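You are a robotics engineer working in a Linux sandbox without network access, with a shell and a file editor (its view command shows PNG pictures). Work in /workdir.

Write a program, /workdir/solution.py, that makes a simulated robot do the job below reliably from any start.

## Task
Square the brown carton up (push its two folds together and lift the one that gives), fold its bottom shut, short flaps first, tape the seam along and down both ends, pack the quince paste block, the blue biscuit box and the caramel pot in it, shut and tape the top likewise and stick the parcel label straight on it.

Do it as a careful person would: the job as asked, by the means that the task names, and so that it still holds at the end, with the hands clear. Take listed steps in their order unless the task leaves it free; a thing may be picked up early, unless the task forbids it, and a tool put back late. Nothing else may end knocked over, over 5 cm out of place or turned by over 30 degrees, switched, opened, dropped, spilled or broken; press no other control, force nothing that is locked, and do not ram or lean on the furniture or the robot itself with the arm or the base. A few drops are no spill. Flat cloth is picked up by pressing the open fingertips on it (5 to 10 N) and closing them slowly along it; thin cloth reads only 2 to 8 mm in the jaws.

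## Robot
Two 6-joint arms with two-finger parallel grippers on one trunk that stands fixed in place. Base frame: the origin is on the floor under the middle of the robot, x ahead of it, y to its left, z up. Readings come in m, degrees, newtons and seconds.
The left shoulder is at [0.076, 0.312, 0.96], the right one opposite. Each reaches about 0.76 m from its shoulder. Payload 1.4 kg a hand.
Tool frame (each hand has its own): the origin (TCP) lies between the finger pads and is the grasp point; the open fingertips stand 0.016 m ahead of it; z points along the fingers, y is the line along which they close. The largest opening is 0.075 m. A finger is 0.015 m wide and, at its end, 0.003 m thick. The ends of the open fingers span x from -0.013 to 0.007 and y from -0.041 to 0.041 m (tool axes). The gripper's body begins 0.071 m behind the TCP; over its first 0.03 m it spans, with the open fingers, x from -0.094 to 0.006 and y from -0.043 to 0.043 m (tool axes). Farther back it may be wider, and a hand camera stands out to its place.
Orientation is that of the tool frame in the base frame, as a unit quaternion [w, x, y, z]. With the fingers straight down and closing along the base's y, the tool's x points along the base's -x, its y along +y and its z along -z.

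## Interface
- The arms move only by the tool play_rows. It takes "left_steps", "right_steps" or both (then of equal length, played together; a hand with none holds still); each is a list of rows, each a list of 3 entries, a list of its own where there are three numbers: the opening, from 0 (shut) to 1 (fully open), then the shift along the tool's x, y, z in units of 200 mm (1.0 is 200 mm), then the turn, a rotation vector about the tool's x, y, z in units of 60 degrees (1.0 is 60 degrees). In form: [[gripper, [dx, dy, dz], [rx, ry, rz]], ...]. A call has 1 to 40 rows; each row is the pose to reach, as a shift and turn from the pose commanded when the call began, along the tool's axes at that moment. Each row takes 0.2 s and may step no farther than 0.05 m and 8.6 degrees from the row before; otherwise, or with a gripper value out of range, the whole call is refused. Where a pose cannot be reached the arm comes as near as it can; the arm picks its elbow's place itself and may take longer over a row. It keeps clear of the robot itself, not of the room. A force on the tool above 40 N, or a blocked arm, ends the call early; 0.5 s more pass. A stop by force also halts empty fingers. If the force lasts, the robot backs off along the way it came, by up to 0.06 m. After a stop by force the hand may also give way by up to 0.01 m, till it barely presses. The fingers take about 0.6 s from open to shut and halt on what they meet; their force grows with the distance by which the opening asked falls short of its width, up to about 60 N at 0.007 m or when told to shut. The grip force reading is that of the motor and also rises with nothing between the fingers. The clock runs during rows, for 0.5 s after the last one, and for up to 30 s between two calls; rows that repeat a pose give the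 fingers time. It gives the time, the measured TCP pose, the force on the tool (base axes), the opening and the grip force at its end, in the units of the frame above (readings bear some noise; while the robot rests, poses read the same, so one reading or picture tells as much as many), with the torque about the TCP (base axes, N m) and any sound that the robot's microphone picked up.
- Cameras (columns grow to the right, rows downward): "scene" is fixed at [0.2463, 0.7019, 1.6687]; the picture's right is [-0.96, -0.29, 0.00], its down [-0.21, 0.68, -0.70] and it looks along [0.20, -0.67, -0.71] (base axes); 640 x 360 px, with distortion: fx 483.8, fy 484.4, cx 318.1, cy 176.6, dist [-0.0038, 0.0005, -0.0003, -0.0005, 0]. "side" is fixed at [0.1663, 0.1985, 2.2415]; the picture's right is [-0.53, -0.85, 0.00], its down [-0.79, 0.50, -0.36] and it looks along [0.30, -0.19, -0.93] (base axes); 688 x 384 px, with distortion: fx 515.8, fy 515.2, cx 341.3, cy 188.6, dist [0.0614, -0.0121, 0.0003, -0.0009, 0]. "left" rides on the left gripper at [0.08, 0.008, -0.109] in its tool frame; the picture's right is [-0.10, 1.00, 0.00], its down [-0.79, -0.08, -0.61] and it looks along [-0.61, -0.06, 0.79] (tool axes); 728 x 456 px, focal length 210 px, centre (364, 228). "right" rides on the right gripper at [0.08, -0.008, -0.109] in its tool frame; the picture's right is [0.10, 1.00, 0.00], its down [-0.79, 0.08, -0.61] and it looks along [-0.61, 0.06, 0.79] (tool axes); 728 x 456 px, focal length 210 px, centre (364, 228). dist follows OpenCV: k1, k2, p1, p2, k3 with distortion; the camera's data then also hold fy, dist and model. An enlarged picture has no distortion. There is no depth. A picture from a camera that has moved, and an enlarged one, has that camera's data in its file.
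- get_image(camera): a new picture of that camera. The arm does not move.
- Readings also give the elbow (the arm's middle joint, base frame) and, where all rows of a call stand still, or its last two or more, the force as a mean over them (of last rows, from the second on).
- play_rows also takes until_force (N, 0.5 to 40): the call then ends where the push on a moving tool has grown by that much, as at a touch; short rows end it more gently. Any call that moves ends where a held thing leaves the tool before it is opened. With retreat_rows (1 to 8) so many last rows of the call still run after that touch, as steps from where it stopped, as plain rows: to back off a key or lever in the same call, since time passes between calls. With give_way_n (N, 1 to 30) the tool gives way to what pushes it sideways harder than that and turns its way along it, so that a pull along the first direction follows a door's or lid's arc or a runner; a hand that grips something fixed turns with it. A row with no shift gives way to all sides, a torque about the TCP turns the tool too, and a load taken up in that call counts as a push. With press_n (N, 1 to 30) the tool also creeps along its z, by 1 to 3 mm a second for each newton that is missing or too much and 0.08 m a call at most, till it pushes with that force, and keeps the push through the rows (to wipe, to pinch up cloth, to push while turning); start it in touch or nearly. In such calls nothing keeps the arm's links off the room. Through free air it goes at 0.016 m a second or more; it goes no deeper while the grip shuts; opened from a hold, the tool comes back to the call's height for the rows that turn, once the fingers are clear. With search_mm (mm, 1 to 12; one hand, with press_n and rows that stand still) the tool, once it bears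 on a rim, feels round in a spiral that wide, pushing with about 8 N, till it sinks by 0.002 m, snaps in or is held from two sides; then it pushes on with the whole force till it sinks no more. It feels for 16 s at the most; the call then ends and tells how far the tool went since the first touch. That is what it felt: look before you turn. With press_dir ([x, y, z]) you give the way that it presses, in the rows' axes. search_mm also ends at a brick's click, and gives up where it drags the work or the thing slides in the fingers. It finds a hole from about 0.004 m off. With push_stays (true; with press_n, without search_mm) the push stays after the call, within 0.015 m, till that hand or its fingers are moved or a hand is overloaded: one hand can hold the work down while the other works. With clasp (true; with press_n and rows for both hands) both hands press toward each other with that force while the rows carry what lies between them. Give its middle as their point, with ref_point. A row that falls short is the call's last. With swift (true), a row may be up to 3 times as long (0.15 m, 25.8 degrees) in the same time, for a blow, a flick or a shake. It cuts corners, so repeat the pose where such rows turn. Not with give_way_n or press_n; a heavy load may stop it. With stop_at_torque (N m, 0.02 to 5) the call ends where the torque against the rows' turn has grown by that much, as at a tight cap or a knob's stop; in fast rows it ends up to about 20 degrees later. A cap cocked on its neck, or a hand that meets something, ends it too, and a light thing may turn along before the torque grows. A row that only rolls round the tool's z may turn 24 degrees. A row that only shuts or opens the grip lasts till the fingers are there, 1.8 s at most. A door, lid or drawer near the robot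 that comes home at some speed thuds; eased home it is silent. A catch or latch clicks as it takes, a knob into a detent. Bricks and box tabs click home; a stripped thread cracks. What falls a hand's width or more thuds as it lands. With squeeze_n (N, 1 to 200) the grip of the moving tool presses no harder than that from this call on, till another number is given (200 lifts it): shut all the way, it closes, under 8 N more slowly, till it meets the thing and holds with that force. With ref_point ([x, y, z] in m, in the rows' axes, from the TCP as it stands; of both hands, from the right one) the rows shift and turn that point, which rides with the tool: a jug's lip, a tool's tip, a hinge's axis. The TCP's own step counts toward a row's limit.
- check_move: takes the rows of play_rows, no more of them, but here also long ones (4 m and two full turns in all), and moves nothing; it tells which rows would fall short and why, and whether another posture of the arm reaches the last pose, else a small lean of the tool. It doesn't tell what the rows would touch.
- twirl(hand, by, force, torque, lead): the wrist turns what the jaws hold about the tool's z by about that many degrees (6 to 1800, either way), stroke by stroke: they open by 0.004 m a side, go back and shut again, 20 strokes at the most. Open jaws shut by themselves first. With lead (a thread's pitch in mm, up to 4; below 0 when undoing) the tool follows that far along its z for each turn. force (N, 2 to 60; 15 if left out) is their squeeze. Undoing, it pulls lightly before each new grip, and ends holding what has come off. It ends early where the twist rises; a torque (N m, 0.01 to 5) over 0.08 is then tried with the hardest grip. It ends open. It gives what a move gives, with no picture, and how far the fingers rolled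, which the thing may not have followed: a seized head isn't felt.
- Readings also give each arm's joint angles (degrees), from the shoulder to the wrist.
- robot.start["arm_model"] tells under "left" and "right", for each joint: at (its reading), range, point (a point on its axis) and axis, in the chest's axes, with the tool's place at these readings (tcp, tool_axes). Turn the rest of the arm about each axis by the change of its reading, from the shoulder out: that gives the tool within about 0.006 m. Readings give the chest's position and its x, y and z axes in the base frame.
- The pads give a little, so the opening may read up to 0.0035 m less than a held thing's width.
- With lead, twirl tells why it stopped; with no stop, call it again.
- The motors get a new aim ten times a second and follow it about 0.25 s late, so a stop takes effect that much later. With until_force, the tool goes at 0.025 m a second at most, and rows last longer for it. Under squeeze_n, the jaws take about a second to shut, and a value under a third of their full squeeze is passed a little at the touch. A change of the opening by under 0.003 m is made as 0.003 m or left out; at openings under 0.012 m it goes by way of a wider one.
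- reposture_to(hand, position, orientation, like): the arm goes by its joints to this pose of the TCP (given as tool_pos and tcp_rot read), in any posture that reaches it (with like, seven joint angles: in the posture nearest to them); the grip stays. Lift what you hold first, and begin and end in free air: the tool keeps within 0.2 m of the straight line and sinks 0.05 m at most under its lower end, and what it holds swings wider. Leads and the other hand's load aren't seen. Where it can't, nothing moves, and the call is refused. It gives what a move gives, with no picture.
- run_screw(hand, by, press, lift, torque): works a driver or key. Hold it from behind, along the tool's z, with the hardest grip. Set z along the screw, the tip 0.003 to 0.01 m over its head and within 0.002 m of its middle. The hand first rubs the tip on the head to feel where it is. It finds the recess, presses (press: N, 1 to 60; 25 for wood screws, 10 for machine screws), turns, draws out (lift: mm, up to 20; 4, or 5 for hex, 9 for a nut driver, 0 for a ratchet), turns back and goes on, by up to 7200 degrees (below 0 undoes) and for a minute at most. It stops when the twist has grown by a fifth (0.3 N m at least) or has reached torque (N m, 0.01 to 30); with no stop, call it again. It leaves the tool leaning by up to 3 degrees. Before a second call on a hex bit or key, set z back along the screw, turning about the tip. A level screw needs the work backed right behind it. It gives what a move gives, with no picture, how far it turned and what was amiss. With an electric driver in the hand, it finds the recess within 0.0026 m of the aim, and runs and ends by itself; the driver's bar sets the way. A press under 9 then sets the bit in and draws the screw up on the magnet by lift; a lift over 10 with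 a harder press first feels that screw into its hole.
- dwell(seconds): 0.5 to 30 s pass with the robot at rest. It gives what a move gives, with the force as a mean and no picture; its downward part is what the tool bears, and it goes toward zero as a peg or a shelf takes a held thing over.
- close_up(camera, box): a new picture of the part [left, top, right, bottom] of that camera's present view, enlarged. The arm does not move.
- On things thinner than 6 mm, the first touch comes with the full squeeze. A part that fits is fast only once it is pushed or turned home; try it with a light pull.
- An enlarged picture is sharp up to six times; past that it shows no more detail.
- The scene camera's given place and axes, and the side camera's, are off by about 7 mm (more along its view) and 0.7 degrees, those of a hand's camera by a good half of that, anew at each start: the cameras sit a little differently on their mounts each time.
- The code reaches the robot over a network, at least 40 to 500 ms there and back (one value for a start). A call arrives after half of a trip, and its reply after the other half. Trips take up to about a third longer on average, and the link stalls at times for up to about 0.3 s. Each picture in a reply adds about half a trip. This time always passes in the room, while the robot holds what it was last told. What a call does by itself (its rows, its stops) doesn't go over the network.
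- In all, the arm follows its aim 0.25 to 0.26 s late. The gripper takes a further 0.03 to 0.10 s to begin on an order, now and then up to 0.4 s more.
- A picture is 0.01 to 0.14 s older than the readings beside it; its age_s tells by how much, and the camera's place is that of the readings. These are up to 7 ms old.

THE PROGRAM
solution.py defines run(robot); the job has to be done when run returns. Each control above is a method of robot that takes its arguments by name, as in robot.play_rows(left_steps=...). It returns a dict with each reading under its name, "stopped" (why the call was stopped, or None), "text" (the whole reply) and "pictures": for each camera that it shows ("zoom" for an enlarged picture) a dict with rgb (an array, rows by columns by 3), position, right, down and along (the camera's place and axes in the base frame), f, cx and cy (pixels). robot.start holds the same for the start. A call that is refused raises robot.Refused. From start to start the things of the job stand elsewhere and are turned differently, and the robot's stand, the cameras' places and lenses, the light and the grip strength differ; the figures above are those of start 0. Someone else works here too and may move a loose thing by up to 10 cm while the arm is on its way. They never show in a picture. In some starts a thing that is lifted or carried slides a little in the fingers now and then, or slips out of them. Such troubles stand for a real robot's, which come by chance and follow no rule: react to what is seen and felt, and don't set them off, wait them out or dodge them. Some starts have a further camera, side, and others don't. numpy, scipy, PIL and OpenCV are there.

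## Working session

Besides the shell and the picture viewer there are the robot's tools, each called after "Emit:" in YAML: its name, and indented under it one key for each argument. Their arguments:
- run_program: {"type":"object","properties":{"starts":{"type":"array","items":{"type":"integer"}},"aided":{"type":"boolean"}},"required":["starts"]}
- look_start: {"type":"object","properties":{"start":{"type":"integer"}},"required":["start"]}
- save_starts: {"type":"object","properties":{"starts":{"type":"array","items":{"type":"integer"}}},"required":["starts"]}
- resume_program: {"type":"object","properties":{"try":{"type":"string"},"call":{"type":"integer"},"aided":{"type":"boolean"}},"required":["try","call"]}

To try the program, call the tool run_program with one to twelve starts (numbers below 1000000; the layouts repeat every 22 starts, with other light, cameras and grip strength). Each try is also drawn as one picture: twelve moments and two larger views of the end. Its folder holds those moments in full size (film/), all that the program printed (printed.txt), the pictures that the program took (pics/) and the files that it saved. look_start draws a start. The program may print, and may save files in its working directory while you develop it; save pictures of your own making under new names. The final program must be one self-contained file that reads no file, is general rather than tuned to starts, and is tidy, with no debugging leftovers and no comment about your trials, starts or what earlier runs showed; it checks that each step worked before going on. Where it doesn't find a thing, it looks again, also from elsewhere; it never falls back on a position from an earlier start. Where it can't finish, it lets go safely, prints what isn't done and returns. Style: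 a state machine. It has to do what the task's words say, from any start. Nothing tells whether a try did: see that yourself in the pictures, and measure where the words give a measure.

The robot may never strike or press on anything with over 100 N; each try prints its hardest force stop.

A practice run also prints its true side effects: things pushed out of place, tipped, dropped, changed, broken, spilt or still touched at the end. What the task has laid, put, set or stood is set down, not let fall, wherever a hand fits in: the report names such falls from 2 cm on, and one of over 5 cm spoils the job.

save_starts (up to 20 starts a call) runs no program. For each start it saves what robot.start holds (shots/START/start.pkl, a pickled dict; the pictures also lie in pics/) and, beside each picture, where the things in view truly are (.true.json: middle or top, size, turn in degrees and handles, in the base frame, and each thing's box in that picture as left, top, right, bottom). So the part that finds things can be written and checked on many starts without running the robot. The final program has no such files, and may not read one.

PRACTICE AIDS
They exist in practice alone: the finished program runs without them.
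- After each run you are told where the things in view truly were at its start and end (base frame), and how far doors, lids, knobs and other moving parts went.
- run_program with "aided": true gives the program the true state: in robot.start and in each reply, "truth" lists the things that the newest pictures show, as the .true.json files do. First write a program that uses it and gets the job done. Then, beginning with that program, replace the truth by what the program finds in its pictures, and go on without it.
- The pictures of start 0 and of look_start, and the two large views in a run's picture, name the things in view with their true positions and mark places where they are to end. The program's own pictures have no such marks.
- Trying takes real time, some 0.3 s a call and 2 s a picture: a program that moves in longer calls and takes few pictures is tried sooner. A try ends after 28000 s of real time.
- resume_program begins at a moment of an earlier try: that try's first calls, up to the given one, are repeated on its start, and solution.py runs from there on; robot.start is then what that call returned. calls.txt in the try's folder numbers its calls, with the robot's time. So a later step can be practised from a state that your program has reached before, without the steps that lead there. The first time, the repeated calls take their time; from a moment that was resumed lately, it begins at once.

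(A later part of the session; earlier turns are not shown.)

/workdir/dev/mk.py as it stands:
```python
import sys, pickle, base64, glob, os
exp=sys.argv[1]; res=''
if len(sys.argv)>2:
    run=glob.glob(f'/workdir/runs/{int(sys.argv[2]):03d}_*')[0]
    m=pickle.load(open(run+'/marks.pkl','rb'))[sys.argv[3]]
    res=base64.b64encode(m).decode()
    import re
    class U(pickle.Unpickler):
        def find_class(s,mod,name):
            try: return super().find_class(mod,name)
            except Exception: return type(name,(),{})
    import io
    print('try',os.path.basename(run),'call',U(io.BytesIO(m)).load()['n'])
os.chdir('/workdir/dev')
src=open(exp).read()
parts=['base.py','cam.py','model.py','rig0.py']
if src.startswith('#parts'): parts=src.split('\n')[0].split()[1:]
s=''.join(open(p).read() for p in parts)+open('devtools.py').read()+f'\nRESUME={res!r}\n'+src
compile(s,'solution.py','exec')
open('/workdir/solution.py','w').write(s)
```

```bash
cd /workdir/src; cat z_job.py x8.py devtools.py mk.py off.py v.py ed.py
```

```text
# ================================================================ the job


def near(place, spot, distance, degrees):
    return norm(place[:2] - spot[:2]) < distance and abs(wrap(place[2] - spot[2])) < degrees


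class Job:
    """The state machine. A working state does one step; "inspect" then looks at the carton and names the next state."""

    def __init__(self, robot):
        self.rig = Rig(robot)
        self.scene = Scene(self.rig)
        self.gun = None
        self.done = []
        self.tries = collections.Counter()

    def work(self, state="survey"):
        while state != "finished":
            self.tries[state, len(self.done)] += 1
            if self.tries[state, len(self.done)] > (40 if state == "inspect" else 4):
                break
            try:
                state = getattr(self, state)() or "inspect"
            except (Trouble, self.rig.robot.Refused) as trouble:
                print(f"{state}: {trouble}")
                self.let_go()
                state = "survey" if state == "survey" else "inspect"
        print("The job is done." if state == "finished" else f"Stopped at '{state}'.")

    def let_go(self):
        """Takes both hands off the work; the gun goes back to its place."""
        rig = self.rig
        for h in HANDS:
            rig.cmd[h] = rig.tool(h)
        armed = self.gun is not None and rig.load["right"] is not None and rig.opening("right") > 0.015
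        rig.load["right"] = rig.load["right"] if armed else None
        for h in HANDS:
            try:
                rig.sync(h)
                if h == "right" and armed:
                    rig.move(h, rig.order(h, shifted(rig.cmd[h], 0.08 * Z)), step=0.015)
                    self.gun.put_back()
                else:
                    rig.jaws(**{h: min(0.075, rig.opening(h) + 0.015)})
                    back = shifted(rig.cmd[h] @ pose(-0.06 * Z), 0.02 * Z)
                    rig.move(h, rig.eased(h, back), rig.eased(h, shifted(back, max(0.0, 1.02 - back[2, 3]) * Z)), step=0.015)
            except (Trouble, rig.robot.Refused) as trouble:
                print(f"letting go: {trouble}")
        self.gun, rig.load["right"] = None, None

    # ---- states that look

    def survey(self):
        self.scene.survey(POSTURES)
        self.scene.home()
        for name in (*GOODS, GUN, LABEL):
            if name not in self.scene.places:
                self.scene.seek(name)
        return "clear"

    def inspect(self):
        scene = self.scene
        views = scene.find_carton()
        if scene.box is None:
            if not all(out_of_way(scene, name, scene.places[name]) for name in GOODS):
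                return "clear"
            if 83 < scene.tube[3] < 98:
                return "stand"
            return "square" if near(scene.tube, opening_spot(scene), 0.025, 8) else "drag"
        end = "bottom" if scene.legs else "top"
        first, second = scene.box[4] > 32, scene.box[6] > 32
        if first and second:
            if f"{end} taped" not in self.done:
                if not (self.tries["tape", len(self.done)] and taped(scene, views)):
                    return "tape"
                self.done.append(f"{end} taped")
            if scene.legs:
                return "turn"
            return "label" if label_on_top(scene, views) is None else "finished"
        if first:
            return "second_flap"
        if not near(scene.box, packing_spot(scene), 0.025, 10):
            return "place"
        if max(scene.box[[4, 6]]) > 4 and not self.tries["spread", len(self.done)]:
            return "spread"
        if not scene.legs and any(name not in self.done for name in GOODS):
            return "pack" if "flared" in self.done else "flare"
        return "first_flaps"

    # ---- states that work

    def clear(self):
        clear_table(self.scene)

    def drag(self):
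        drag_flat(self.scene)

    def square(self):
        square_up(self.scene)

    def stand(self):
        stand_up(self.scene)

    def place(self):
        shift_open_carton(self.scene, packing_spot(self.scene))

    def spread(self):
        spread_long_flaps(self.scene)

    def flare(self):
        if not self.tries["spread", len(self.done)]:
            spread_long_flaps(self.scene)
        flare_short_flaps(self.scene)
        self.done.append("flared")

    def first_flaps(self):
        fold_short_flaps(self.scene)
        fold_first_long_flap(self.scene)

    def second_flap(self):
        carry_by_flap(self.scene, taping_spot(self.scene), flap_pinch(self.scene.box[6]))
        fold_second_long_flap(self.scene)

    def tape(self):
        self.gun = Gun(self.scene)
        tape_seam(self.scene, self.gun)
        self.gun = None

    def turn(self):
        turn_over(self.scene)

    def pack(self):
        name = next(name for name in PACKING if name not in self.done)
        if not ready(self.scene, name, self.scene.places[name]):
            set_aside(self.scene, name, True)
        pack(self.scene, name)
        self.done.append(name)

    def label(self):
        stick_label(self.scene)


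def run(robot):
    Job(robot).work()
import builtins
LOG=open('log.txt','w',buffering=1)
def print(*a,**k): builtins.print(*a,**k,file=LOG)
say=builtins.print
def report(job):
    scene,rig=job.scene,job.rig; th=rig.robot.fresh
    try:
        if scene.box is None: tube_err(scene,'  ',scene.share[0])
        else: box_err(scene,'  ',scene.share[0])
        if scene.share[1]: print('   (wide search %d)'%scene.share[1])
        if scene.box is not None:
            b,z,_=true_box(th,scene.box[2]); F=placed(b[0],b[1],z,b[2])
            if job.done and job.done[-1] in GOODS:
                print('   goods',*[n[0]+fm(1000*apply(inv(F),t['centre']))+'y%.0f t%.0f'%(wrap(t['yaw']-b[2],180),t['tilt']) for n in job.done if n in GOODS for t in [rig.robot.th.get(TRUE_NAME[n])] if t])
            if 'top taped' in job.done and 'parcel label' in th:
                t=th['parcel label']; print('   true label',fm(1000*apply(inv(F),t['centre'])),'yaw%.0f'%wrap(t['yaw']+90-b[2],180),'tilt',t['tilt'],fm(1000*(vec(*t['foot_top_z'])-z)))
    except Exception as e: print('   report failed',repr(e))
class Stop(Exception): pass
def run(robot):
    scene,rig,extra=begin(robot)
    job=Job.__new__(Job); job.rig,job.scene,job.gun,job.done,job.tries=rig,scene,None,[],collections.Counter(); state='survey'; trail=[]
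    if extra: state,job.done,job.tries=extra
    if RESUME and not hasattr(scene,'gun_home'): scene.gun_home=None
    def wrap_state(name):
        f=getattr(job,name)
        def g():
            if name!='inspect':
                tries=job.tries.copy(); tries[name,len(job.done)]-=1
                if scene.overview is not None: mark(scene,'%s%d'%(name,rig.robot.n),(name,job.done,tries))
                if name in STOP_AT and trail: raise Stop()
                trail.append(name)
            try: r=f()
            except (Trouble,robot.Refused) as e:
                trail.append('!%d[%s]'%(rig.robot.n,str(e)[:60])); status(rig,'\n   at trouble'); save_views([rig.look('scene')],'t%03d'%rig.robot.n,dict(rig.robot.th)); show_truth(rig); raise
            if name=='inspect': report(job)
            if name in ('survey','clear'): things(scene,'  ')
            return r
        setattr(job,name,g)
    for n,f in list(Job.__dict__.items()):
        if callable(f) and n not in ('__init__','work','let_go'): wrap_state(n)
    try: job.work(state)
    except Stop: pass
    except Exception: traceback.print_exc(file=LOG); trail.append('CRASH')
    say(' '.join(trail)); say(job.done)
STOP_AT=()

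# ---------------------------------------------------------------- DEV ONLY
import pickle, zlib, base64, copy, traceback, time
from PIL import Image
np.set_printoptions(precision=4, suppress=True, linewidth=200)


class Spy:
    def __init__(self, robot, n):
        self._r = robot; self.n = n; self.start = robot.start; self.Refused = robot.Refused; self.last = None; self.th = {}; self.fresh = {}
    def __getattr__(self, name):
        f = getattr(self._r, name)
        def g(**k):
            r = f(**k); self.n += 1; self.last = r; self.th.update({t['name']: t for t in r.get('truth') or []}); self.fresh.update({t['name']: t for t in r.get('truth') or []} if name in ('get_image', 'close_up') else {})
            extra = [l for l in r['text'].split('\n') if 'left the tool' not in l and not any(l.startswith(p) for p in ('t:', 'left_', 'right_', 'chest', 'taken', 'left joints allow', 'right joints allow', 'stops so far')) and 'times; it has' not in l and not l.startswith('heard: rip')]
            if extra and name not in ('check_move','reposture_to'): print('   [%d %s]' % (self.n, name), ' | '.join(extra).replace('; the commanded pose is now the measured one','')[:200])
            return r
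        return g

def plain(o):
    return o
SAVED = {}
def mark(scene, name, extra=None):
    rig = scene.rig; keep = rig.robot; rig.robot = None; ov = scene.overview; rgb = ov.rgb; ov.rgb = None; ov.colours = np.zeros(ov.colours.shape, np.uint8)
    SAVED[name] = zlib.compress(pickle.dumps(dict(n=keep.n, rig=rig.__dict__, scene={k: v for k, v in scene.__dict__.items() if k not in ('rig', 'overview')}, ov=ov.__dict__, extra=extra)))
    rig.robot = keep; ov.rgb = rgb
    pickle.dump(SAVED, open('marks.pkl', 'wb'))
    print('MARK', name, 't%.0f' % rig.now.get('t'))

def begin(robot):
    st = pickle.loads(zlib.decompress(base64.b64decode(RESUME))) if RESUME else None
    rig = Rig.__new__(Rig)
    spy = Spy(robot, st['n'] if st else 0)
    scene = Scene(rig)
    if st:
        rig.__dict__.update(st['rig']); rig.robot = spy; scene.__dict__.update(st['scene'])
        scene.overview = View.__new__(View); scene.overview.__dict__.update(st['ov'])
    else:
        rig.__init__(spy)
    return scene, rig, (st['extra'] if st else None)

def save(view, name, extra=None):
    Image.fromarray(view.rgb).save(name + '.png'); pickle.dump(dict(T=view.T, f=view.f, c=view.c, camera=view.camera, extra=extra), open(name + '.pkl', 'wb'))

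def status(rig, tag='', hands=HANDS):
    out = []
    for h in hands:
        T = rig.tool(h); C = rig.cmd[h]
        out.append('%s p%s e%s %.1fd F%s o%.1f' % (h[0].upper(), fm(T[:3, 3] * 1000), fm((T[:3, 3] - C[:3, 3]) * 1000), angle_between(T, C), fm(rig.now[h+'_wrist_force']), rig.opening(h) * 1000))
    print(tag, ' | '.join(out))

def fm(v, d=0):
    return '(' + ','.join(('%.' + str(d) + 'f') % a for a in v) + ')'

def zoom_at(rig, camera, p, half, name=None):
    z = rig.zoom(rig.look(camera), p, half)
    if name: save(z, name)
    return z

def truth(rig):
    return {t['name']: t for t in rig.now.get('truth') or []}

def true_carton(th, square=None):
    if not isinstance(th, dict): th = truth(th)
    for n in ('left', 'right', 'back'):
        t = th.get(f'brown carton {n} wall')
        if t: square = t['now'] if n != 'back' else 180 - t['now']
    if square is None: square = 90
    A, B, fl = [], [], {}
    for n, t in th.items():
        w = n.split()
        if n == 'brown carton': A.append(vec(0, 0, -0.07175)); B.append(t['centre'])
        elif n.endswith('wall'):
            m, _, o, _ = wall_frame(w[2], square); A.append(m + o * CARD / 2); B.append(t['centre'])
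        elif n.endswith('flap'):
            h, _, d, _, _ = flap_frame(w[2], w[3], t['now'], square); A += [h, h + d * FLAP / 2]; B += [t['pivot'], t['centre']]; fl[w[2], w[3]] = t['now']
    A, B = np.array(A), np.array(B)
    if len(A) < 3: return None, square, fl
    R = Rotation.align_vectors(B - B.mean(0), A - A.mean(0))[0].as_matrix()
    T = pose(B.mean(0) - R @ A.mean(0), R)
    true_carton.res = np.abs(apply(T, A) - B).max()
    return T, square, fl

def show_truth(rig, tag=''):
    T, sq, fl = true_carton(rig)
    if T is None: print(tag, 'T: ?'); return
    print(tag, 'T: sq%.1f' % sq, ' '.join('%s%s=%.0f' % (k[0][0], k[1][0], v) for k, v in sorted(fl.items()) if abs(v) > 0.9), 'p' + fm(T[:3, 3] * 1000), 'x' + fm(T[:3, 0], 2), 'y' + fm(T[:3, 1], 2))

def view_pose(rig, hand, target, direction, dist, floor=0.80):
    best = None
    for roll in range(0, 360, 10):
        for off in (0, 10, 20, 28):
            for sw in (-30, -15, 0, 15, 30):
                d = rot(X, sw) @ rot(Y, -off) @ Z
                d0 = unit(direction)
                A = aim(d0, rot(d0, roll) @ unit(np.cross(d0, vec(0.3, 0.5, 0.2))))
                R = A @ aim(d, X).T
                T = pose(vec(*target) - d0 * dist - R @ vec(0.08, 0, -0.109), R)
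                low = min(apply(T, p)[2] for p in [(0, .045, .016), (0, -.045, .016), (-.094, .045, -.07), (-.094, -.045, -.07), (0.1, 0, -0.11)])
                s = min(rig.room(hand, T), 15) - abs(sw) * 0.1 - max(0, floor - low) * 2000
                if best is None or s > best[0]: best = (s, T)
    return best

PAL=np.uint8([(120,0,120),(60,90,130),(200,160,100),(255,255,255),(40,40,40),(255,0,0),(0,0,255),(255,200,0),(0,255,0)])
TRUE_NAME={QUINCE:'quince paste block',BISCUITS:'blue biscuit box',POT:'caramel pot',GUN:'red tape gun',LABEL:'parcel label'}
def true_place(th,name):
    if name==FLAT:
        T=true_carton(th)[0]@inv(FLAT_TO_TUBE); return vec(T[0,3],T[1,3],heading(T[:3,0]))
    t=th.get(TRUE_NAME[name])
    return vec(np.nan,np.nan,np.nan) if t is None else vec(*t['centre'][:2],t['yaw']+(90 if name==LABEL else 0))
def wrap3(d,kind): return vec(d[0],d[1],wrap(d[2],kind.period))

def save_views(views, name, extra=None):
    pickle.dump(([dict(v.__dict__) for v in views], extra), open(name + '.pkl', 'wb'))
def things(scene, tag=''):
    th = scene.rig.robot.th
    print(tag, ' '.join('%s%s%s' % (n[0].upper(), fm(p * (1000, 1000, 1)), 'e' + fm(wrap3(p - true_place(th, n), KINDS[n]) * (1000, 1000, n != POT))) for n, p in scene.places.items() if n in GOODS))

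def tube_err(scene, tag, share=None):
    T, sq, fl = true_carton(scene.rig.robot.fresh); F = T @ inv(FLAT_TO_TUBE)
    t = vec(F[0, 3], F[1, 3], heading(F[:3, 0]), sq)
    print(tag, 'tube', fm(scene.tube * (1000, 1000, 1, 1)), 'e', fm((scene.tube - t) * (1000, 1000, 1, 1)), 'tilt%.0f' % math.degrees(math.acos(min(1, F[2, 2]))), '' if share is None else 'a%.2f' % share)
def true_box(th, hd):
    T, sq, fl = true_carton(th)
    end = 'top' if T[2, 0] > 0 else 'bottom'; up = T[:3, 0] * np.sign(T[2, 0])
    mid = apply(T, (0, -cosd(sq) * SHORT / 2, 0)) + up * HIGH / 2
    h = hd + wrap(heading(T[:3, 1]) - hd, 180); R = rot(Z, h)
    ang = [fl.get((max(WALLS, key=lambda w: (T[:3, :3] @ wall_frame(w, sq)[2]) @ (R @ d)), end), np.nan) for d in (-Y, X, Y, -X)]
    u = T[:3, :3] @ wall_frame('left', sq)[1]; u = R.T @ u; u = u * np.sign(u[1])
    return vec(mid[0], mid[1], h, math.degrees(math.atan2(u[1], -u[0])), *ang), mid[2], math.degrees(math.acos(min(1, up[2])))
def box_err(scene, tag, share=None):
    t, z, tilt = true_box(scene.rig.robot.fresh, scene.box[2]); k = (1000, 1000, 1, 1, 1, 1, 1, 1)
    print(tag, 'box', fm(t * k), 'e', fm((scene.box - t) * k), ('z%.0f tilt%.0f' % (1000 * z, tilt)) if tilt > 1.5 else '', '' if share is None else 'a%.2f' % share)
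_views = Scene.views
def _v(self, *a, **k):
    self.rig.robot.fresh = {}
    v = _views(self, *a, **k); save_views(v, 'v%03d' % self.rig.robot.n, dict(self.rig.robot.fresh)); return v
Scene.views = _v

GUN_MIDDLE = vec(-0.1415, 0.0505, 0)
def true_roller(scene, G):
    rig = scene.rig; rig.robot.fresh = {}; rig.robot.get_image(camera='scene'); th = rig.robot.fresh
    t = th.get('red tape gun'); S0 = rig.tool('right') @ inv(G)
    if t is None: return '(?)'
    def res(x):
        S = S0 @ pose(x[:3], Rotation.from_rotvec(x[3:]).as_matrix())
        return np.r_[apply(S, GUN_MIDDLE) - t['centre'], apply(S, GUN_MIDDLE + vec(-0.0934, -0.017, 0)) - t['handles'][0],
                     0.001 * (math.degrees(math.acos(S[2, 2])) - t['tilt']), 0.001 * wrap(heading(S[:3, 0]) - t['yaw']) * math.hypot(S[0, 0], S[1, 0]), 0.02 * x[3]]
    x = least_squares(res, np.zeros(6)).x
    b, z, _ = true_box(th, scene.box[2]); S = inv(placed(b[0], b[1], z, b[2])) @ S0 @ pose(x[:3], Rotation.from_rotvec(x[3:]).as_matrix())
    return 'T' + fm([*(1000 * S[:3, 3]), math.degrees(math.atan2(-S[2, 0], S[2, 1])), heading(cross(Z, S[:3, 2])), math.degrees(math.asin(S[2, 2]))])
import zlib, sys, pickle, base64, glob, os, io
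exp=sys.argv[1]; res=''
if len(sys.argv)>2:
    a=sys.argv[2].split(':'); run=glob.glob(f'/workdir/runs/{int(a[0]):03d}_'+('start'+a[1] if len(a)>1 else '*'))[0]
    m=pickle.load(open(run+'/marks.pkl','rb'))[sys.argv[3]]
    res=base64.b64encode(m).decode()
    class U(pickle.Unpickler):
        def find_class(s,mod,name):
            try: return super().find_class(mod,name)
            except Exception: return type(name,(),{})
    print('try',os.path.basename(run),'call',U(io.BytesIO(zlib.decompress(m))).load()['n'])
os.chdir('/workdir/src')
s=''.join(open(p).read() for p in sorted(glob.glob('?_*.py')))
if exp!='final': s+=open('devtools.py').read()+f'\nRESUME={res!r}\n'+open(exp).read()
compile(s,'solution.py','exec')
open('/workdir/solution.py','w').write(s)
import os,pickle,json,glob,sys
for p in sorted(glob.glob('/workdir/src/?_*.py'))+['/workdir/src/devtools.py']: exec(compile(open(p).read(),p,'exec'))
def start(i): return pickle.load(open(f'/workdir/shots/{i}/start.pkl','rb'))
def true0(i):
    th={}
    for f in glob.glob(f'/workdir/shots/{i%22}/pics/*.true.json')+glob.glob(f'/workdir/shots/{i%22+22}/pics/*.true.json'):
        for t in json.load(open(f))['things']: th.setdefault(t['name'],t)
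    return th
def rundir(n):
    a=str(n).split(':'); return glob.glob(f'/workdir/runs/{int(a[0]):03d}_'+('start'+a[1] if len(a)>1 else '*'))[0]
def loadv(n,name):
    b=rundir(n)+'/'+name
    v=View.__new__(View); v.camera='scene'; v.__dict__.update(pickle.load(open(b+'.pkl','rb'))); v.rgb=np.array(Image.open(b+'.png').convert('RGB')); return v
def loadp(path):
    d=json.load(open(path.replace('.png','.json'))); d['rgb']=np.array(Image.open(path).convert('RGB')); return View(d,path.split('_')[-1][:-4])
def ortho(v,origin,ex,ey,xr,yr,res,grid=0.02):
    """image columns along ex, rows along -ey"""
    xs=np.arange(xr[0],xr[1],res); ys=np.arange(yr[1],yr[0],-res)
    P=np.asarray(origin)+xs[None,:,None]*ex+ys[:,None,None]*ey
    uv=v.project(P).astype('f4'); im=cv2.remap(v.rgb,uv[...,0],uv[...,1],cv2.INTER_LINEAR)
    im=np.clip((im/255.)**0.7*255*1.15,0,255).astype('u1')
    if grid:
        for g in np.arange(math.ceil(xr[0]/grid),xr[1]/grid):
            c=int(round((g*grid-xr[0])/res))
            if c<im.shape[1]: im[::5,c]=(255,255,0); cv2.putText(im,'%d'%round(g*grid*1000),(c+1,10),0,0.35,(255,255,255),1)
        for g in np.arange(math.ceil(yr[0]/grid),yr[1]/grid):
            r=int(round((yr[1]-g*grid)/res))
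            if r<im.shape[0]: im[r,::5]=(255,255,0); cv2.putText(im,'%d'%round(g*grid*1000),(1,r-1),0,0.35,(255,255,255),1)
    return im
def put(ims,cols=2,out='/tmp/m.png'):
    h=max(i.shape[0] for i in ims); w=max(i.shape[1] for i in ims)
    W=np.zeros((h*((len(ims)+cols-1)//cols),w*cols,3),'u1')
    for j,i in enumerate(ims): W[(j//cols)*h:(j//cols)*h+i.shape[0],(j%cols)*w:(j%cols)*w+i.shape[1]]=i if i.ndim==3 else i[...,None]
    Image.fromarray(W).save(out)
def mkview(d):
    v=View.__new__(View); v.__dict__.update(d); return v
def survey(n):
    V,th=pickle.load(open(rundir(n)+'/survey.pkl','rb')); return [mkview(d) for d in V],th
def line(im,v,P,col,closed=True):
    P=np.asarray(P)
    if (apply(inv(v.T),P)[:,2]>0.03).all(): cv2.polylines(im,[np.int32(np.clip(v.project(P),-3000,3000)*16)],closed,col,1,cv2.LINE_AA,4)
def draw_truth(v,th):
    im=v.rgb.copy()
    for n,t in th.items():
        if 'carton' in n or 'size' not in t or 'gun' in n or 'feeder' in n: continue
        s=vec(*t['size'])/2; R=rot(Z,t['yaw']); c=np.array(t['centre'])
        line(im,v,[c+R@(s*(a,b,1)) for a,b in ((1,1),(1,-1),(-1,-1),(-1,1))],(0,255,0))
    C,sq,fl=true_carton(th)
    for w,e in FLAPS:
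        if w in ('back','left') or sq>20:
            h,a,d,n,wd=flap_frame(w,e,fl.get((w,e),0),sq); line(im,v,apply(C,[h+a*wd/2,h+a*wd/2+d*FLAP,h-a*wd/2+d*FLAP,h-a*wd/2]),(255,255,0))
    return im
def state(n,markname):
    st=pickle.loads(zlib.decompress(pickle.load(open(rundir(n)+'/marks.pkl','rb'))[markname]))
    rig=Rig.__new__(Rig); rig.__dict__.update(st['rig']); scene=Scene(rig); scene.__dict__.update(st['scene']); scene.overview=mkview(st['ov'])
    s0=start(0); rig.seat={h:inv(forward(h,np.delete(s0[h+'_joint angles'],2)))@View(s0['pictures'][h],h).T for h in HANDS}
    return scene,rig
def rebuild(rig,path,camera=None):
    v=loadp(path); cam=v.camera=camera or v.camera; zoomed='zoom' in path
    if cam in HANDS:
        v.seat=rig.seat[cam]; v.joints=inverse(cam,v.T@inv(v.seat)); v.T=rig.true_pose(cam,v.joints)@rig.mount[cam]@v.seat
    else: v.T=rig.mount[cam]@v.seat
    v.colours,_=colours_of(v,rig.table_tone.get(cam) if zoomed else None); return v
def pics(n,cam): return sorted(glob.glob(f'{rundir(n)}/pics/*_{cam}.png'))
def drawn(v,bodies,cls=False):
    im=PAL[v.colours].copy() if cls else v.rgb.copy(); o=outline(v,v.T,bodies)
    if o:
        for p in o[3]: cv2.circle(im,tuple(np.int32(np.round(p))),1,(0,255,0),-1)
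    return im
exec(open('/workdir/src/off.py').read())
# usage: v.py run:start name[:idx] ...   (t-files are cropped round the carton)
d=rundir(sys.argv[1]); ims=[]
for a in sys.argv[2:]:
    n,*k=a.split(':'); V,th=pickle.load(open(f'{d}/{n}.pkl','rb'))
    for i in ([int(c) for c in k[0]] if k else range(len(V))):
        v=mkview(V[i]); im=v.rgb
        if n[0]=='t':
            c=v.project(th['brown carton']['centre']); x0=int(np.clip(c[0]-130,0,im.shape[1]-260)); y0=int(np.clip(c[1]-95,0,im.shape[0]-160)); im=im[y0:y0+160,x0:x0+260]
        ims.append(cv2.resize(np.clip((im/255.)**0.75*255,0,255).astype('u1'),(560,340),interpolation=cv2.INTER_CUBIC))
put(ims,2)
def sub(p,a,b,n=1):
    p='/workdir/src/'+p; s=open(p).read(); assert a in s,(p,a); open(p,'w').write(s.replace(a,b) if n==0 else s.replace(a,b,n))
def cut(p,a,b,new):
    p='/workdir/src/'+p; s=open(p).read(); i=s.index(a); j=s.index(b,i) if b else len(s); open(p,'w').write(s[:i]+new+s[j:])
```

```bash
cd /workdir/runs; ls -d 077*; cat 077_start0/log.txt | cut -c1-900; nproc; free -g; df -h /workdir | tail -1
```

```text
077_start0
077_start13
077_start2
077_start9
   B(496,124,-5)e(-1,4,-0) Q(629,256,26)e(-0,6,1) C(457,246,-0)e(-1,5,-0)
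MARK clear37 t39
   B(525,336,180)e(-1,6,-0) Q(629,256,26)e(-0,6,1) C(457,246,-0)e(-1,5,-0)
   tube (523,-185,10,1) e (0,2,-0,-1) tilt0 a0.96
MARK drag55 t59
   confirm (-2,1,0) 0.85
   tube (482,-123,3,2) e (0,3,-0,-0) tilt0 a0.97
MARK square64 t75
   confirm (-3,1,1) 0.92
   lifted 46
   85: 87
   101: 104
   tube (473,-69,4,92) e (1,4,0,-0) tilt0 a0.94
MARK stand81 t128
   confirm (-1,1,-0) 0.71
   box (432,5,90,90,0,-0,0,-0) e (1,4,0,0,2,-1,-2,2)  a0.94
MARK first_flaps94 t152
   confirm (-2,0,0) 0.91
   shorts (-11,-7)
   box (430,-119,98,91,24,81,0,84) e (1,4,0,0,3,5,-0,3)  a0.94
   (wide search 1)
MARK place123 t202
   confirm (-2,1,-0) 0.91
   box (430,6,90,91,24,81,-0,84) e (-1,5,-0,0,-0,5,-1,3)  a0.94
MARK spread137 t241
   confirm (-1,0,-0) 0.60
   box (428,10,82,87,-4,61,-1,61) e (-0,5,0,-0,2,25,-3,28)  a0.91
MARK first_flaps151 t259
   confirm (-2,0,-1) 0.84
   shorts (-10,-10)
   box (430,11,82,88,50,88,-1,85) e (-0,4,-0,-0,1,0,-2,2)  a0.94
MARK second_flap177 t306
   spot (0.44,-0.23,-18.00) 4.2
   confirm (-1,1,0) 0.93
slid (-1,3,1)
   box (443,-234,-21,90,49,87,51,87) e (1,4,-0,-1,1,-1,0,-1)  a0.89
MARK tape202 t356
 slid (1.8,-1.7,-0.6) [[92.  3.]]   confirm (-2,-5,1) 0.70
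   hold (-54,4,4)
   held box (444,-232,-21,90,90,90,90,90) e (-0,2,0,-1,-0,0,-0,0)  
   seen (-2,2,0)
 slid (-0.3,-1.5,-0.6) [[89.  9.]] 130,-44(129,0,-47)0 120,-44(119,0,-44)1 120,-44(120,-0,-43)1 120,-30(120,0,-32)2 120,-14(120,0,-10)3 120,-12(120,-1,-12)3 124,22(125,2,24)3 102,22(104,-0,21)3 100,14(98,-9,11)3 80,14(97,-7,11)4 60,14(68,0,11)5 45,14(50,1,11)6 slid (0.7,-1.5,0.2) [[89. 10.]] 20,14(10,2,10)7 -10,14(-14,-0,11)8 -40,14(-44,1,11)10 -70,14(-75,-1,7)12 -88,14(-89,-1,9)13 -100,20(-103,6,18)13 slid (-0.6,-1.4,0.9) [[91. 10.]] -129,18(-128,2,20)13 -126,-32(-128,-1,-34)13 -118,-33(-120,1,-35)13 -120,-32(-119,0,-32)13 -120,-32(-118,-1,-32)14 -120,-26(-117,-2,-29)14 -120,-16(-118,-1,-18)15 -120,-35(-117,3,-26)16 -120,-50(-118,4,-46)17 -120,-50(-118,4,-47)17   [260 play_rows] heard: snap
 -120,-50(-117,-1,-54)17
   taped (1.0,1.0,1.0,1.0,1.0,1.0,1.0,1.0,1.0,1.0,1.0,1.0)
   box (446,-233,-21,90,90,90,90,90) e (-0,5,0,-0,-4,0,-2,0)  a0.91
MARK turn271 t478
   confirm (3,-2,2) 0.59
   box (438,-73,-3,90,1,0,0,1) e (1,4,-0,0,2,2,5,0)  a0.96
MARK place289 t513
   confirm (-1,-0,1) 0.89
   box (428,2,90,90,1,0,-1,1) e (-0,4,-0,0,1,-2,1,2)  a0.95
MARK flare304 t534
   confirm (-1,2,0) 0.77
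   confirm (11,4,-4) 0.96
   box (436,2,87,90,-2,-36,-3,-37) e (-0,5,0,0,1,0,3,-1)  a0.97
MARK pack326 t566
   confirm (-1,1,-0) 0.93
   in caramel pot [ 0  0  1 25  1  0  0  0  0]
   box (436,2,87,90,-2,-36,-3,-37) e (-0,5,-0,-0,1,1,1,-1)  a0.96
   goods c(-64,-5,-72)y-13 t0
MARK pack352 t597

   at trouble L p(515,334,887) e(-1,-1,-6) 0.3d F(-1,1,-1) o74.8 | R p(316,-332,1099) e(-1,-1,3) 0.3d F(1,1,1) o0.0
 T: sq90.0 bb=90 bt=-2 fb=90 ft=-3 lt=-37 rb=90 rt=-36 p(436,2,792) x(-0.00,-0.00,1.00) y(-0.05,-1.00,-0.00)
pack: the biscuit box can't be taken where it is
   box (436,2,87,90,-2,-36,-3,-37) e (-1,5,0,-1,1,2,0,-0)  a0.96
   goods c(-64,-5,-72)y-13 t0
MARK pack377 t627

   at trouble L p(514,335,889) e(-2,-0,-4) 0.6d F(-2,0,-0) o74.8 | R p(314,-333,1095) e(-2,-1,-1) 0.4d F(1,0,0) o15.0
 T: sq90.0 bb=90 bt=-2 fb=90 ft=-3 lt=-37 rb=90 rt=-36 p(436,2,792) x(-0.00,-0.00,1.00) y(-0.05,-1.00,-0.00)
pack: the biscuit box can't be taken where it is
   box (436,2,87,90,-2,-36,-3,-37) e (-0,5,0,-0,1,1,-0,-1)  a0.96
   goods c(-64,-5,-72)y-13 t0
MARK pack404 t658
   confirm (-1,2,-0) 0.71
   in biscuit box [ 0  0 12  0 15  0  0  0  0]
   box (436,2,87,90,-2,-36,-3,-37) e (-1,5,0,-0,1,1,1,-0)  a0.96
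   goods c(-64,-5,-72)y-13 t0 b(40,-6,-75)y0 t0
MARK pack442 t706
   confirm (-1,0,-0) 0.76
   in quince paste block [ 1  0 17  0  9  0  0  0  0]
   box (436,2,87,90,-2,-36,-3,-37) e (-1,5,0,-0,1,1,1,-1)  a0.96
   goods c(-64,-5,-72)y-13 t0 b(38,-6,-75)y0 t4 q(21,-5,-37)y0 t4
MARK first_flaps483 t757
   confirm (-0,0,-0) 0.90
   shorts (3,-10)
   box (423,7,89,90,49,87,-3,87) e (-0,5,0,0,0,-0,1,-3)  a0.94
   goods c(-64,-5,-72)y-12 t0 b(38,-6,-75)y-0 t4 q(20,-5,-37)y-0 t4
MARK second_flap507 t806
   spot (0.49,-0.18,-10.00) 10.0
   confirm (-1,1,-0) 0.96
slid (0,5,2)
   box (487,-179,-8,90,49,87,50,87) e (-1,5,0,0,-1,-1,1,-1)  a0.96
   goods c(-64,-4,-72)y-13 t0 b(38,-6,-75)y0 t4 q(19,-5,-37)y0 t4
MARK tape529 t854
 slid (1.0,-0.4,-1.2) [[91.  2.]]   confirm (-0,-4,0) 0.82
   hold (-56,5,5)
   held box (488,-179,-8,90,90,90,90,90) e (-1,5,0,0,-0,0,-0,0)  
   seen (-0,1,-0)
 slid (3.0,-0.8,-0.3) [[85. 10.]] 130,-44(128,3,-47)0 120,-44(121,2,-43)1 120,-44(121,1,-41)1 120,-30(121,-3,-30)1 120,-14(121,-2,-12)2 120,-12(120,-1,-13)2 124,22(123,0,16)2 124,22(126,-1,27)2 102,22(100,1,18)2 102,22(104,2,27)2 102,22(106,1,28)2 100,14(99,-9,7)3 80,14(98,-6,8)3 60,14(67,-0,8)4 45,14(46,1,8)5 slid (-3.0,-0.7,-0.1) [[93. 10.]] 20,14(18,1,10)6 -10,14(-12,1,11)8 -40,14(-43,-1,10)10 -70,14(-73,1,12)12 -88,14(-92,-1,8)13 -100,20(-102,4,17)13 slid (0.0,-0.6,1.1) [[88. 10.]] -129,18(-128,2,19)13 -126,-32(-127,-0,-33)13 -118,-33(-120,-0,-35)13 -120,-32(-120,-0,-31)13 -120,-32(-119,0,-30)14 -120,-26(-119,-1,-27)14 -120,-16(-119,-2,-19)14 -120,-35(-119,3,-31)14 -120,-50(-121,1,-49)16   [603 play_rows] heard: snap, rip, snap, rip, snap
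 -120,-50(-122,2,-50)18
   taped (1.0,1.0,1.0,1.0,1.0,1.0,1.0,1.0,1.0,1.0,1.0,1.0)
   label (0.0,0.0,0.0) 0.00
   box (488,-179,-8,90,90,90,90,90) e (-1,5,0,0,-3,0,-3,0)  a0.97
   true label (201,240,-28) yaw-5 tilt 0 (-29,-27)
MARK label614 t988
   confirm label (1,0,-0)
   label (-0.4,1.9,0.6) 0.85
   box (439,-174,-2,90,90,90,90,90) e (1,5,0,-0,-4,1,-4,0)  a0.96
   true label (-0,28,3) yaw0 tilt 0 (2,4)
The job is done.
2
               total        used        free      shared  buff/cache   available
Mem:               3           0           3           0           0           3
Swap:              0           0           0
/dev/vda        252G  3.1G   79G   4% /
```

```bash
cd /workdir/runs; ls 077_start0 | head -80 | tr '\n' ' '; ls 077_start0/film; for s in 2 9 13; do echo == $s; cat 077_start$s/log.txt | cut -c1-700; done
```

```text
calls.txt film film.png log.txt marks.pkl pics printed.txt solution.py t367.pkl t394.pkl v055.pkl v059.pkl v064.pkl v068.pkl v081.pkl v084.pkl v094.pkl v098.pkl v120.pkl v123.pkl v126.pkl v137.pkl v141.pkl v151.pkl v155.pkl v177.pkl v180.pkl v202.pkl v218.pkl v225.pkl v271.pkl v275.pkl v289.pkl v292.pkl v304.pkl v308.pkl v318.pkl v326.pkl v342.pkl v352.pkl v377.pkl v404.pkl v432.pkl v442.pkl v472.pkl v483.pkl v487.pkl v507.pkl v510.pkl v529.pkl v559.pkl v566.pkl v614.pkl v617.pkl v640.pkl 00_0s.png
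01_27s.png
02_63s.png
03_121s.png
04_171s.png
05_256s.png
06_362s.png
07_502s.png
08_682s.png
09_803s.png
10_913s.png
11_1046s.png
== 2
   B(529,35,-80)e(3,1,-0) Q(404,-69,-38)e(4,1,-1) C(392,124,0)e(2,1,-0)
MARK clear37 t44
   B(462,259,180)e(1,3,1) Q(343,259,240)e(3,4,-0) C(560,258,180)e(15,-2,0)
   tube (505,-334,6,2) e (4,2,-0,-0) tilt0 a0.97
MARK drag98 t136
   confirm (-3,-6,0) 0.83
   tube (473,-133,2,2) e (4,1,0,-0) tilt0 a0.98
MARK drag108 t157
   confirm (-4,-0,0) 0.92
   tube (470,-123,2,2) e (4,1,0,-0) tilt0 a0.97
MARK square117 t171
   confirm (-4,-0,1) 0.92
   lifted 43
   85: 86
   101: 104
   tube (462,-73,-2,93) e (5,-0,0,1) tilt0 a0.91
MARK stand134 t227
   confirm (3,-1,-0) 0.84
   box (419,9,90,90,0,-0,0,0) e (4,1,0,-0,-3,-0,1,2)  a0.90
MARK first_flaps147 t253
   confirm (-0,0,-1) 0.86
   shorts (-10,-8)
   box (420,10,91,91,50,86,-1,87) e (5,2,0,-1,0,-0,1,-1)  a0.85
MARK second_flap170 t302
   spot (0.43,-0.18,-10.00) 10.0
   confirm (-0,-0,-0) 0.85
slid (-2,4,1)
   box (427,-185,-11,91,49,87,51,87) e (5,2,-0,-1,-0,-1,2,-1)  a0.94
MARK tape192 t351
 slid (-5.8,2.3,1.7) [[78. 17.]]   confirm (-0,-0,1) 0.88
   hold (-60,-7,5)
   held box (428,-181,-11,90,90,90,90,90) e (4,-1,-0,-0,-0,0,-0,0)  
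   seen (-3,0,1)
 slid (-1.2,2.3,1.7) [[78. 14.]] 130,-44(129,2,-47)0 120,-44(123,1,-43)1 120,-44(124,1,-42)1 120,-30(123,-0,-30)2 120,-14(121,-1,-12)3 120,-12(119,-0,-16)3 124,22(125,-0,30)3 124,22(122,-0,18)3 102,22(103,1,20)3 100,14(102,-6,13)3 80,14(99,-4,13)3 60,14(67,-2,13)4 45,14(49,-2,14)4 slid (1.0,1.3,2.2) [[86. 11.]] 20,14(14,2,14)6 -10,14(-14,2,13)7 -40,14(-45,0,15)8 -70,14(-75,0,13)10 -88,14(-89,0,13)11 -100,20(-102,2,16)11 slid (-0.3,1.7,2.8) [[87. 11.]] -129,18(-125,3,25)11 -126,-32(-130,-2,-36)11 -126,-32(-127,1,-33)11 -118,-33(-121,1,-36)11 -120,-32(-120,-1,-34)11 -120,-32(-120,-1,-33)12 -120,-26(-119,-1,-28)12 -120,-16(-119,0,-15)13 -120,-35(-119,2,-28)14 -120,-50(-119,0,-47)15   [248 play_
 -120,-50(-118,0,-50)15
   taped (1.0,1.0,1.0,1.0,1.0,1.0,1.0,1.0,1.0,1.0,1.0,1.0)
   box (431,-183,-10,90,90,90,90,90) e (4,2,-0,-0,-9,-8,-3,0)  a0.95
MARK turn259 t480
   confirm (1,2,2) 0.65
   box (436,-71,-4,90,0,0,1,1) e (3,1,-0,-0,-3,-0,0,1)  a0.96
MARK place278 t519
   confirm (-0,-0,0) 0.93
   box (420,8,90,90,0,0,-1,1) e (3,0,0,0,-1,-1,1,2)  a0.95
MARK flare291 t540
   confirm (-0,-1,-0) 0.85
   confirm (-3,3,-4) 0.91
   box (415,4,86,90,-2,-38,-3,-36) e (4,1,0,0,-1,1,2,-1)  a0.94
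MARK pack313 t575

   at trouble L p(336,270,1058) e(-1,-2,-0) 0.8d F(1,0,1) o75.0 | R p(325,-333,1097) e(0,-0,2) 0.2d F(2,-1,3) o0.0
 T: sq89.9 bb=90 bt=-2 fb=90 ft=-3 lt=-36 rb=90 rt=-38 p(415,4,792) x(0.00,-0.00,1.00) y(-0.07,-1.00,-0.00)
pack: the caramel pot is not to be seen
   box (415,4,86,90,-2,-38,-3,-36) e (3,1,0,0,-1,3,-0,-0)  a0.95
MARK pack358 t617

   at trouble L p(338,273,1061) e(0,1,3) 0.4d F(1,-0,1) o75.0 | R p(327,-333,1097) e(2,-1,1) 0.3d F(1,0,2) o15.0
 T: sq89.9 bb=90 bt=-2 fb=90 ft=-3 lt=-36 rb=90 rt=-38 p(415,4,792) x(0.00,-0.00,1.00) y(-0.07,-1.00,-0.00)
pack: the caramel pot is not to be seen
   box (415,4,86,90,-2,-38,-3,-36) e (3,0,0,-0,-0,3,-0,-0)  a0.95
MARK pack408 t663

   at trouble L p(339,273,1059) e(1,0,1) 0.4d F(1,0,1) o75.0 | R p(325,-330,1094) e(1,2,-1) 0.4d F(1,1,1) o30.1
 T: sq89.9 bb=90 bt=-2 fb=90 ft=-3 lt=-36 rb=90 rt=-38 p(415,4,792) x(0.00,-0.00,1.00) y(-0.07,-1.00,-0.00)
pack: the caramel pot is not to be seen
   box (415,4,86,90,-2,-38,-3,-36) e (3,0,0,-0,-0,2,-0,1)  a0.96
MARK pack453 t705

   at trouble L p(336,270,1058) e(-2,-2,-1) 0.5d F(1,-0,1) o75.0 | R p(327,-332,1098) e(2,0,2) 0.3d F(1,-1,2) o45.0
 T: sq89.9 bb=90 bt=-2 fb=90 ft=-3 lt=-36 rb=90 rt=-38 p(415,4,792) x(0.00,-0.00,1.00) y(-0.07,-1.00,-0.00)
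pack: the caramel pot is not to be seen
   box (415,4,86,90,-2,-38,-3,-36) e (2,0,0,-0,-1,4,-0,-0)  a0.95
Stopped at 'pack'.
== 9
   B(526,204,3)e(-6,3,0) Q(561,-70,-22)e(-6,2,-1) C(501,55,-0)e(-5,2,-0)
MARK clear37 t41
   B(526,204,3)e(-6,3,0) Q(712,258,179)e(-4,1,-1) C(436,258,180)e(-6,1,0)
   tube (548,-353,25,2) e (-7,1,0,0) tilt0 a0.97
MARK drag72 t93
   confirm (1,-3,-1) 0.73
   tube (484,-129,4,2) e (-7,0,0,0) tilt0 a0.94
MARK square82 t114
   confirm (-3,0,-1) 0.89
   lifted 44
   85: 88
   101: 104
   tube (475,-85,4,93) e (-6,-0,-0,1) tilt0 a0.88
MARK stand99 t170
   confirm (-0,0,-0) 0.88
   box (475,11,89,90,0,-0,0,-0) e (-5,1,-1,-0,4,-4,2,-4)  a0.88
MARK spread112 t194
   confirm (1,-1,-1) 0.70
   box (471,10,81,87,-2,-0,-2,-0) e (-6,1,1,1,-1,0,-1,-0)  a0.89
MARK first_flaps126 t212
   confirm (-1,-0,-0) 0.87
   shorts (-8,-10)
   box (445,-117,86,89,25,84,-1,82) e (-3,0,-0,0,3,2,-9,4) z910 tilt2 a0.88
   (wide search 1)
MARK place153 t262
   confirm (-3,-1,1) 0.83
   box (474,7,91,89,25,84,2,82) e (-7,1,-0,-0,-0,2,3,4)  a0.89
MARK first_flaps169 t304
   confirm (0,0,-0) 0.90
   shorts (-11,-11)
   box (479,8,90,90,50,87,-1,86) e (-5,1,-0,-0,1,-1,2,-1)  a0.90
MARK second_flap193 t350
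   spot (0.45,-0.29,-26.00) -3.6
   confirm (-1,-1,1) 0.84
slid (-0,1,-0)
   box (452,-283,-24,90,49,87,51,87) e (-5,-0,-0,-1,2,-9,1,-4)  a0.86
   (wide search 1)
MARK tape221 t404
 slid (1.2,10.9,8.6) [[36. 21.]]
   at trouble L p(328,276,1057) e(1,1,-3) 0.2d F(0,-0,1) o35.9 | R p(397,-418,1109) e(-3,-6,-25) 6.1d F(2,-5,-2) o21.8
 T: sq89.9 bb=49 fb=51 lb=87 lt=1 rb=87 p(452,-283,861) x(-0.00,-0.00,-1.00) y(0.91,-0.41,-0.00)
tape: the gun has slipped
   taped (0.0,0.0,0.0,0.0,0.0,0.0,0.0,0.0,0.0,0.0,0.0,0.0)
   box (452,-283,-24,90,49,87,51,87) e (-7,1,-0,-0,1,-7,1,-8)  a0.87
MARK tape249 t474
 slid (4.2,14.3,9.0) [[38. 24.]]
   at trouble L p(327,275,1065) e(0,-0,5) 0.3d F(0,0,1) o51.1 | R p(400,-419,1115) e(-2,-5,-23) 6.0d F(2,-2,-2) o21.8
 T: sq89.9 bb=49 fb=51 lb=87 lt=1 rb=87 p(452,-283,861) x(-0.00,-0.00,-1.00) y(0.91,-0.41,-0.00)
tape: the gun has slipped
   taped (0.0,0.0,0.0,0.0,0.0,0.0,0.0,0.0,0.0,0.0,0.0,0.0)
   box (452,-283,-24,90,49,87,51,87) e (-7,1,-0,0,1,-7,1,-9)  a0.86
MARK tape277 t519
 slid (3.3,9.6,7.1) [[35. 16.]]   confirm (0,1,-0) 0.83
   hold (-56,4,5)
   held box (451,-284,-24,90,90,90,90,90) e (-7,2,-1,0,-0,0,-0,0)  
   seen (-1,-3,3)
 slid (0.9,9.5,6.2) [[41. 28.]] 130,-44(138,0,-41)0 130,-44(137,-0,-47)0 130,-44(137,-0,-45)0 120,-44(137,-0,-44)1 120,-44(136,1,-44)1 120,-30(137,1,-36)2 120,-30(137,0,-28)2 120,-14(127,2,-16)2 120,-12(126,-0,-6)2 124,22(108,0,19)2 124,22(118,-1,26)2 102,22(105,-1,22)2 100,14(99,-9,11)2 80,14(96,-6,12)2   [316 play_rows] heard: snap, rip
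 60,14(74,-0,12)3 45,14(48,-1,11)4 slid (0.6,9.7,5.0) [[38. 23.]] 20,14(13,3,12)5 -10,14(-19,4,14)6 -40,14(-42,1,16)7 -70,14(-72,0,15)9 -88,14(-90,-3,16)10 -100,20(-104,4,13)10 slid (0.5,9.3,4.8) [[46. 21.]] -129,18(-126,3,20)10 -126,-32(-132,-1,-33)10 -126,-32(-126,1,-32)10 -118,-33(-119,1,-34)10   [332 play_rows] heard: snap
 -120,-32(-119,-0,-32)10 -120,-32(-119,1,-32)10 -120,-32(-118,1,-30)10 -120,-32(-103,-6,-26)11 -120,-26(-87,-10,-17)11 -120,-26(-88,-4,-21)11 -120,-16(-88,-3,-21)11 -120,-16(-88,-2,-19)11 -120,-35(-89,3,-25)11 -120,-50(-89,6,-43)12 -120,-50(-89,6,-45)12   [343 play_rows] heard: snap
 -120,-50(-86,4,-56)12
   taped (1.0,1.0,1.0,1.0,1.0,1.0,1.0,1.0,1.0,0.0,0.0,1.0)
   box (480,-294,-16,90,90,90,90,90) e (-6,1,-0,-1,-10,0,0,-8)  a0.89
MARK tape354 t655
 slid (2.0,7.7,6.0) [[44. 16.]]   confirm (0,1,-0) 0.68
   [374 play_rows] stopped in row 40 (left hand): the arm was blocked (hand on something outside)

   at trouble L p(423,-265,939) e(0,0,0) 0.0d F(-4,8,1) o29.6 | R p(441,-429,1091) e(-5,-8,-46) 11.7d F(-1,1,-3) o21.8
 T: sq89.9 bb=90 fb=90 lb=90 rb=90 p(480,-294,861) x(-0.00,0.00,-1.00) y(0.96,-0.28,-0.00)
tape: stopped in row 40 (left hand): the arm was blocked (hand on something outside); the commanded pose is now the measured one
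   taped (1.0,1.0,1.0,1.0,1.0,1.0,1.0,1.0,1.0,0.6,0.3,1.0)
   box (480,-294,-16,90,90,90,90,90) e (-6,1,-0,-0,-13,-0,-0,-9)  a0.91
Stopped at 'tape'.
== 13
   B(615,277,66)e(5,2,0) Q(367,185,3)e(6,3,1) C(456,362,0)e(6,4,-0)
MARK clear37 t41
   B(615,277,66)e(5,2,0) Q(539,366,-90)e(2,1,-0) C(456,362,0)e(6,4,-0)
   tube (480,-150,-0,2) e (5,0,-0,0) tilt0 a0.97
MARK drag56 t68
   confirm (-1,1,0) 0.97
   tube (477,-123,2,2) e (5,0,0,-0) tilt0 a0.97
MARK square65 t82
   confirm (-2,-0,0) 0.93
   lifted 38
   85: 86
   101: 104
   tube (469,-88,1,94) e (7,-1,-0,1) tilt0 a0.93
MARK stand82 t137
   confirm (-1,2,-2) 0.69
   box (420,9,90,90,0,-0,0,-0) e (6,1,-0,-1,1,-4,-1,-3)  a0.87
MARK first_flaps96 t162
   confirm (-1,1,0) 0.91
   shorts (-10,-8)
   box (422,8,90,92,50,85,-1,88) e (6,2,-1,-1,1,1,0,-2)  a0.93
MARK second_flap119 t210
   spot (0.43,-0.19,-12.00) 10.0
   confirm (-1,1,1) 0.87
slid (-0,2,1)
   box (429,-201,-13,91,49,87,51,87) e (8,2,-0,0,1,1,2,-1)  a0.91
MARK tape143 t261
 slid (0.9,1.2,-2.0) [[96.  2.]]   confirm (-0,-5,-0) 0.61
   hold (-56,-0,8)
   held box (429,-198,-14,90,90,90,90,90) e (8,-1,-0,1,-0,0,-0,0)  
   seen (3,6,-0)
 slid (0.1,1.1,0.4) [[95.  6.]] 130,-44(130,4,-47)0 120,-44(118,3,-44)1 120,-44(118,1,-42)2 120,-30(119,-3,-26)2 120,-14(120,-2,-19)3 120,-14(120,-2,-14)3 120,-12(119,-1,-8)3 124,22(125,1,23)3 102,22(102,1,19)3 100,14(98,-5,10)3 80,14(98,-5,11)3 60,14(69,-5,10)4 45,14(52,-1,11)5 slid (0.1,1.2,0.3) [[94.  9.]] 20,14(11,2,11)6 -10,14(-15,3,11)7 -40,14(-47,1,12)9 -70,14(-73,-1,10)11 -88,14(-87,-0,11)12 -100,20(-101,3,16)12 slid (-1.5,0.7,1.2) [[92. 10.]] -129,18(-128,4,22)12 -126,-32(-128,-2,-33)12 -118,-33(-121,1,-35)12 -120,-32(-121,-1,-36)12 -120,-32(-121,-2,-34)13 -120,-26(-121,-1,-28)13 -120,-16(-120,-0,-17)14 -120,-35(-120,2,-23)15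 -120,-50(-121,4,-46)16 -120,-50(-121,3,-48)16   [200 play
 -120,-50(-117,-1,-52)16
   taped (1.0,1.0,1.0,1.0,1.0,1.0,1.0,1.0,1.0,1.0,1.0,1.0)
   box (433,-200,-12,90,90,90,90,90) e (6,2,0,0,2,-7,2,-9)  a0.96
MARK turn211 t383
   confirm (-2,0,-0) 0.59
   box (432,-71,-3,90,1,-0,1,1) e (6,1,0,0,1,0,1,0)  a0.96
MARK place228 t418
   confirm (-1,-0,-0) 0.87
   box (419,6,90,90,1,0,-1,1) e (6,-1,-0,-1,1,-1,0,-2)  a0.95
MARK flare242 t439
   confirm (-2,0,0) 0.91
   confirm (1,6,-6) 0.95

   at trouble L p(421,89,969) e(-1,-2,1) 0.6d F(4,-1,1) o0.0 | R p(417,-79,970) e(-2,0,2) 0.7d F(2,0,0) o0.0
 T: sq89.8 bt=-2 fb=90 ft=-3 lb=90 lt=1 rb=90 p(421,9,793) x(-0.00,-0.00,1.00) y(-0.11,-0.99,-0.00)
flare: the carton has moved
   box (421,9,84,90,-2,0,-3,1) e (6,-2,-0,-2,1,-2,0,-3)  a0.93
MARK flare265 t468
   confirm (-0,2,-0) 0.81
   confirm (3,5,-4) 0.94
   box (419,4,81,90,-3,-36,-4,-36) e (7,0,0,-2,1,8,-1,3)  a0.93
MARK pack287 t502

   at trouble L p(334,277,1072) e(-1,-1,-3) 0.6d F(-2,-1,-3) o74.7 | R p(322,-335,1103) e(1,1,-2) 0.7d F(1,0,0) o0.0
 T: sq89.8 bt=-3 fb=90 ft=-4 lt=-36 rb=90 rt=-36 p(419,3,792) x(-0.00,-0.00,1.00) y(-0.15,-0.99,-0.00)
pack: the caramel pot doesn't stay in its place
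   box (419,4,81,90,-3,-36,-4,-36) e (5,2,0,-1,-0,4,1,0)  a0.95
MARK pack357 t575

   at trouble L p(335,279,1074) e(-0,2,-2) 0.6d F(-0,-0,-1) o74.7 | R p(322,-336,1103) e(1,-0,-2) 0.6d F(-1,-0,-4) o15.0
 T: sq89.8 bt=-3 fb=90 ft=-4 lt=-36 rb=90 rt=-36 p(419,3,792) x(-0.00,-0.00,1.00) y(-0.15,-0.99,-0.00)
pack: the caramel pot doesn't stay in its place
   box (419,4,81,90,-3,-36,-4,-36) e (5,2,0,-0,-0,1,1,1)  a0.95
MARK pack440 t662

   at trouble L p(335,277,1076) e(0,-0,0) 0.5d F(2,1,3) o74.7 | R p(322,-337,1102) e(1,-2,-2) 0.6d F(2,-0,1) o30.1
 T: sq89.8 bt=-3 fb=90 ft=-4 lt=-36 rb=90 rt=-36 p(419,3,792) x(-0.00,-0.00,1.00) y(-0.15,-0.99,-0.00)
pack: the caramel pot doesn't stay in its place
   box (419,4,81,90,-3,-36,-4,-36) e (5,2,0,-1,0,2,1,0)  a0.95
MARK pack521 t748

   at trouble L p(335,277,1073) e(-0,-0,-2) 0.6d F(-1,0,0) o74.7 | R p(322,-336,1104) e(1,-1,-1) 0.6d F(-1,-1,0) o45.0
 T: sq89.8 bt=-3 fb=90 ft=-4 lt=-36 rb=90 rt=-36 p(419,3,792) x(-0.00,-0.00,1.00) y(-0.15,-0.99,-0.00)
pack: the caramel pot doesn't stay in its place
   box (419,4,81,90,-3,-36,-4,-36) e (5,2,0,-1,0,0,1,1)  a0.95
Stopped at 'pack'.
```

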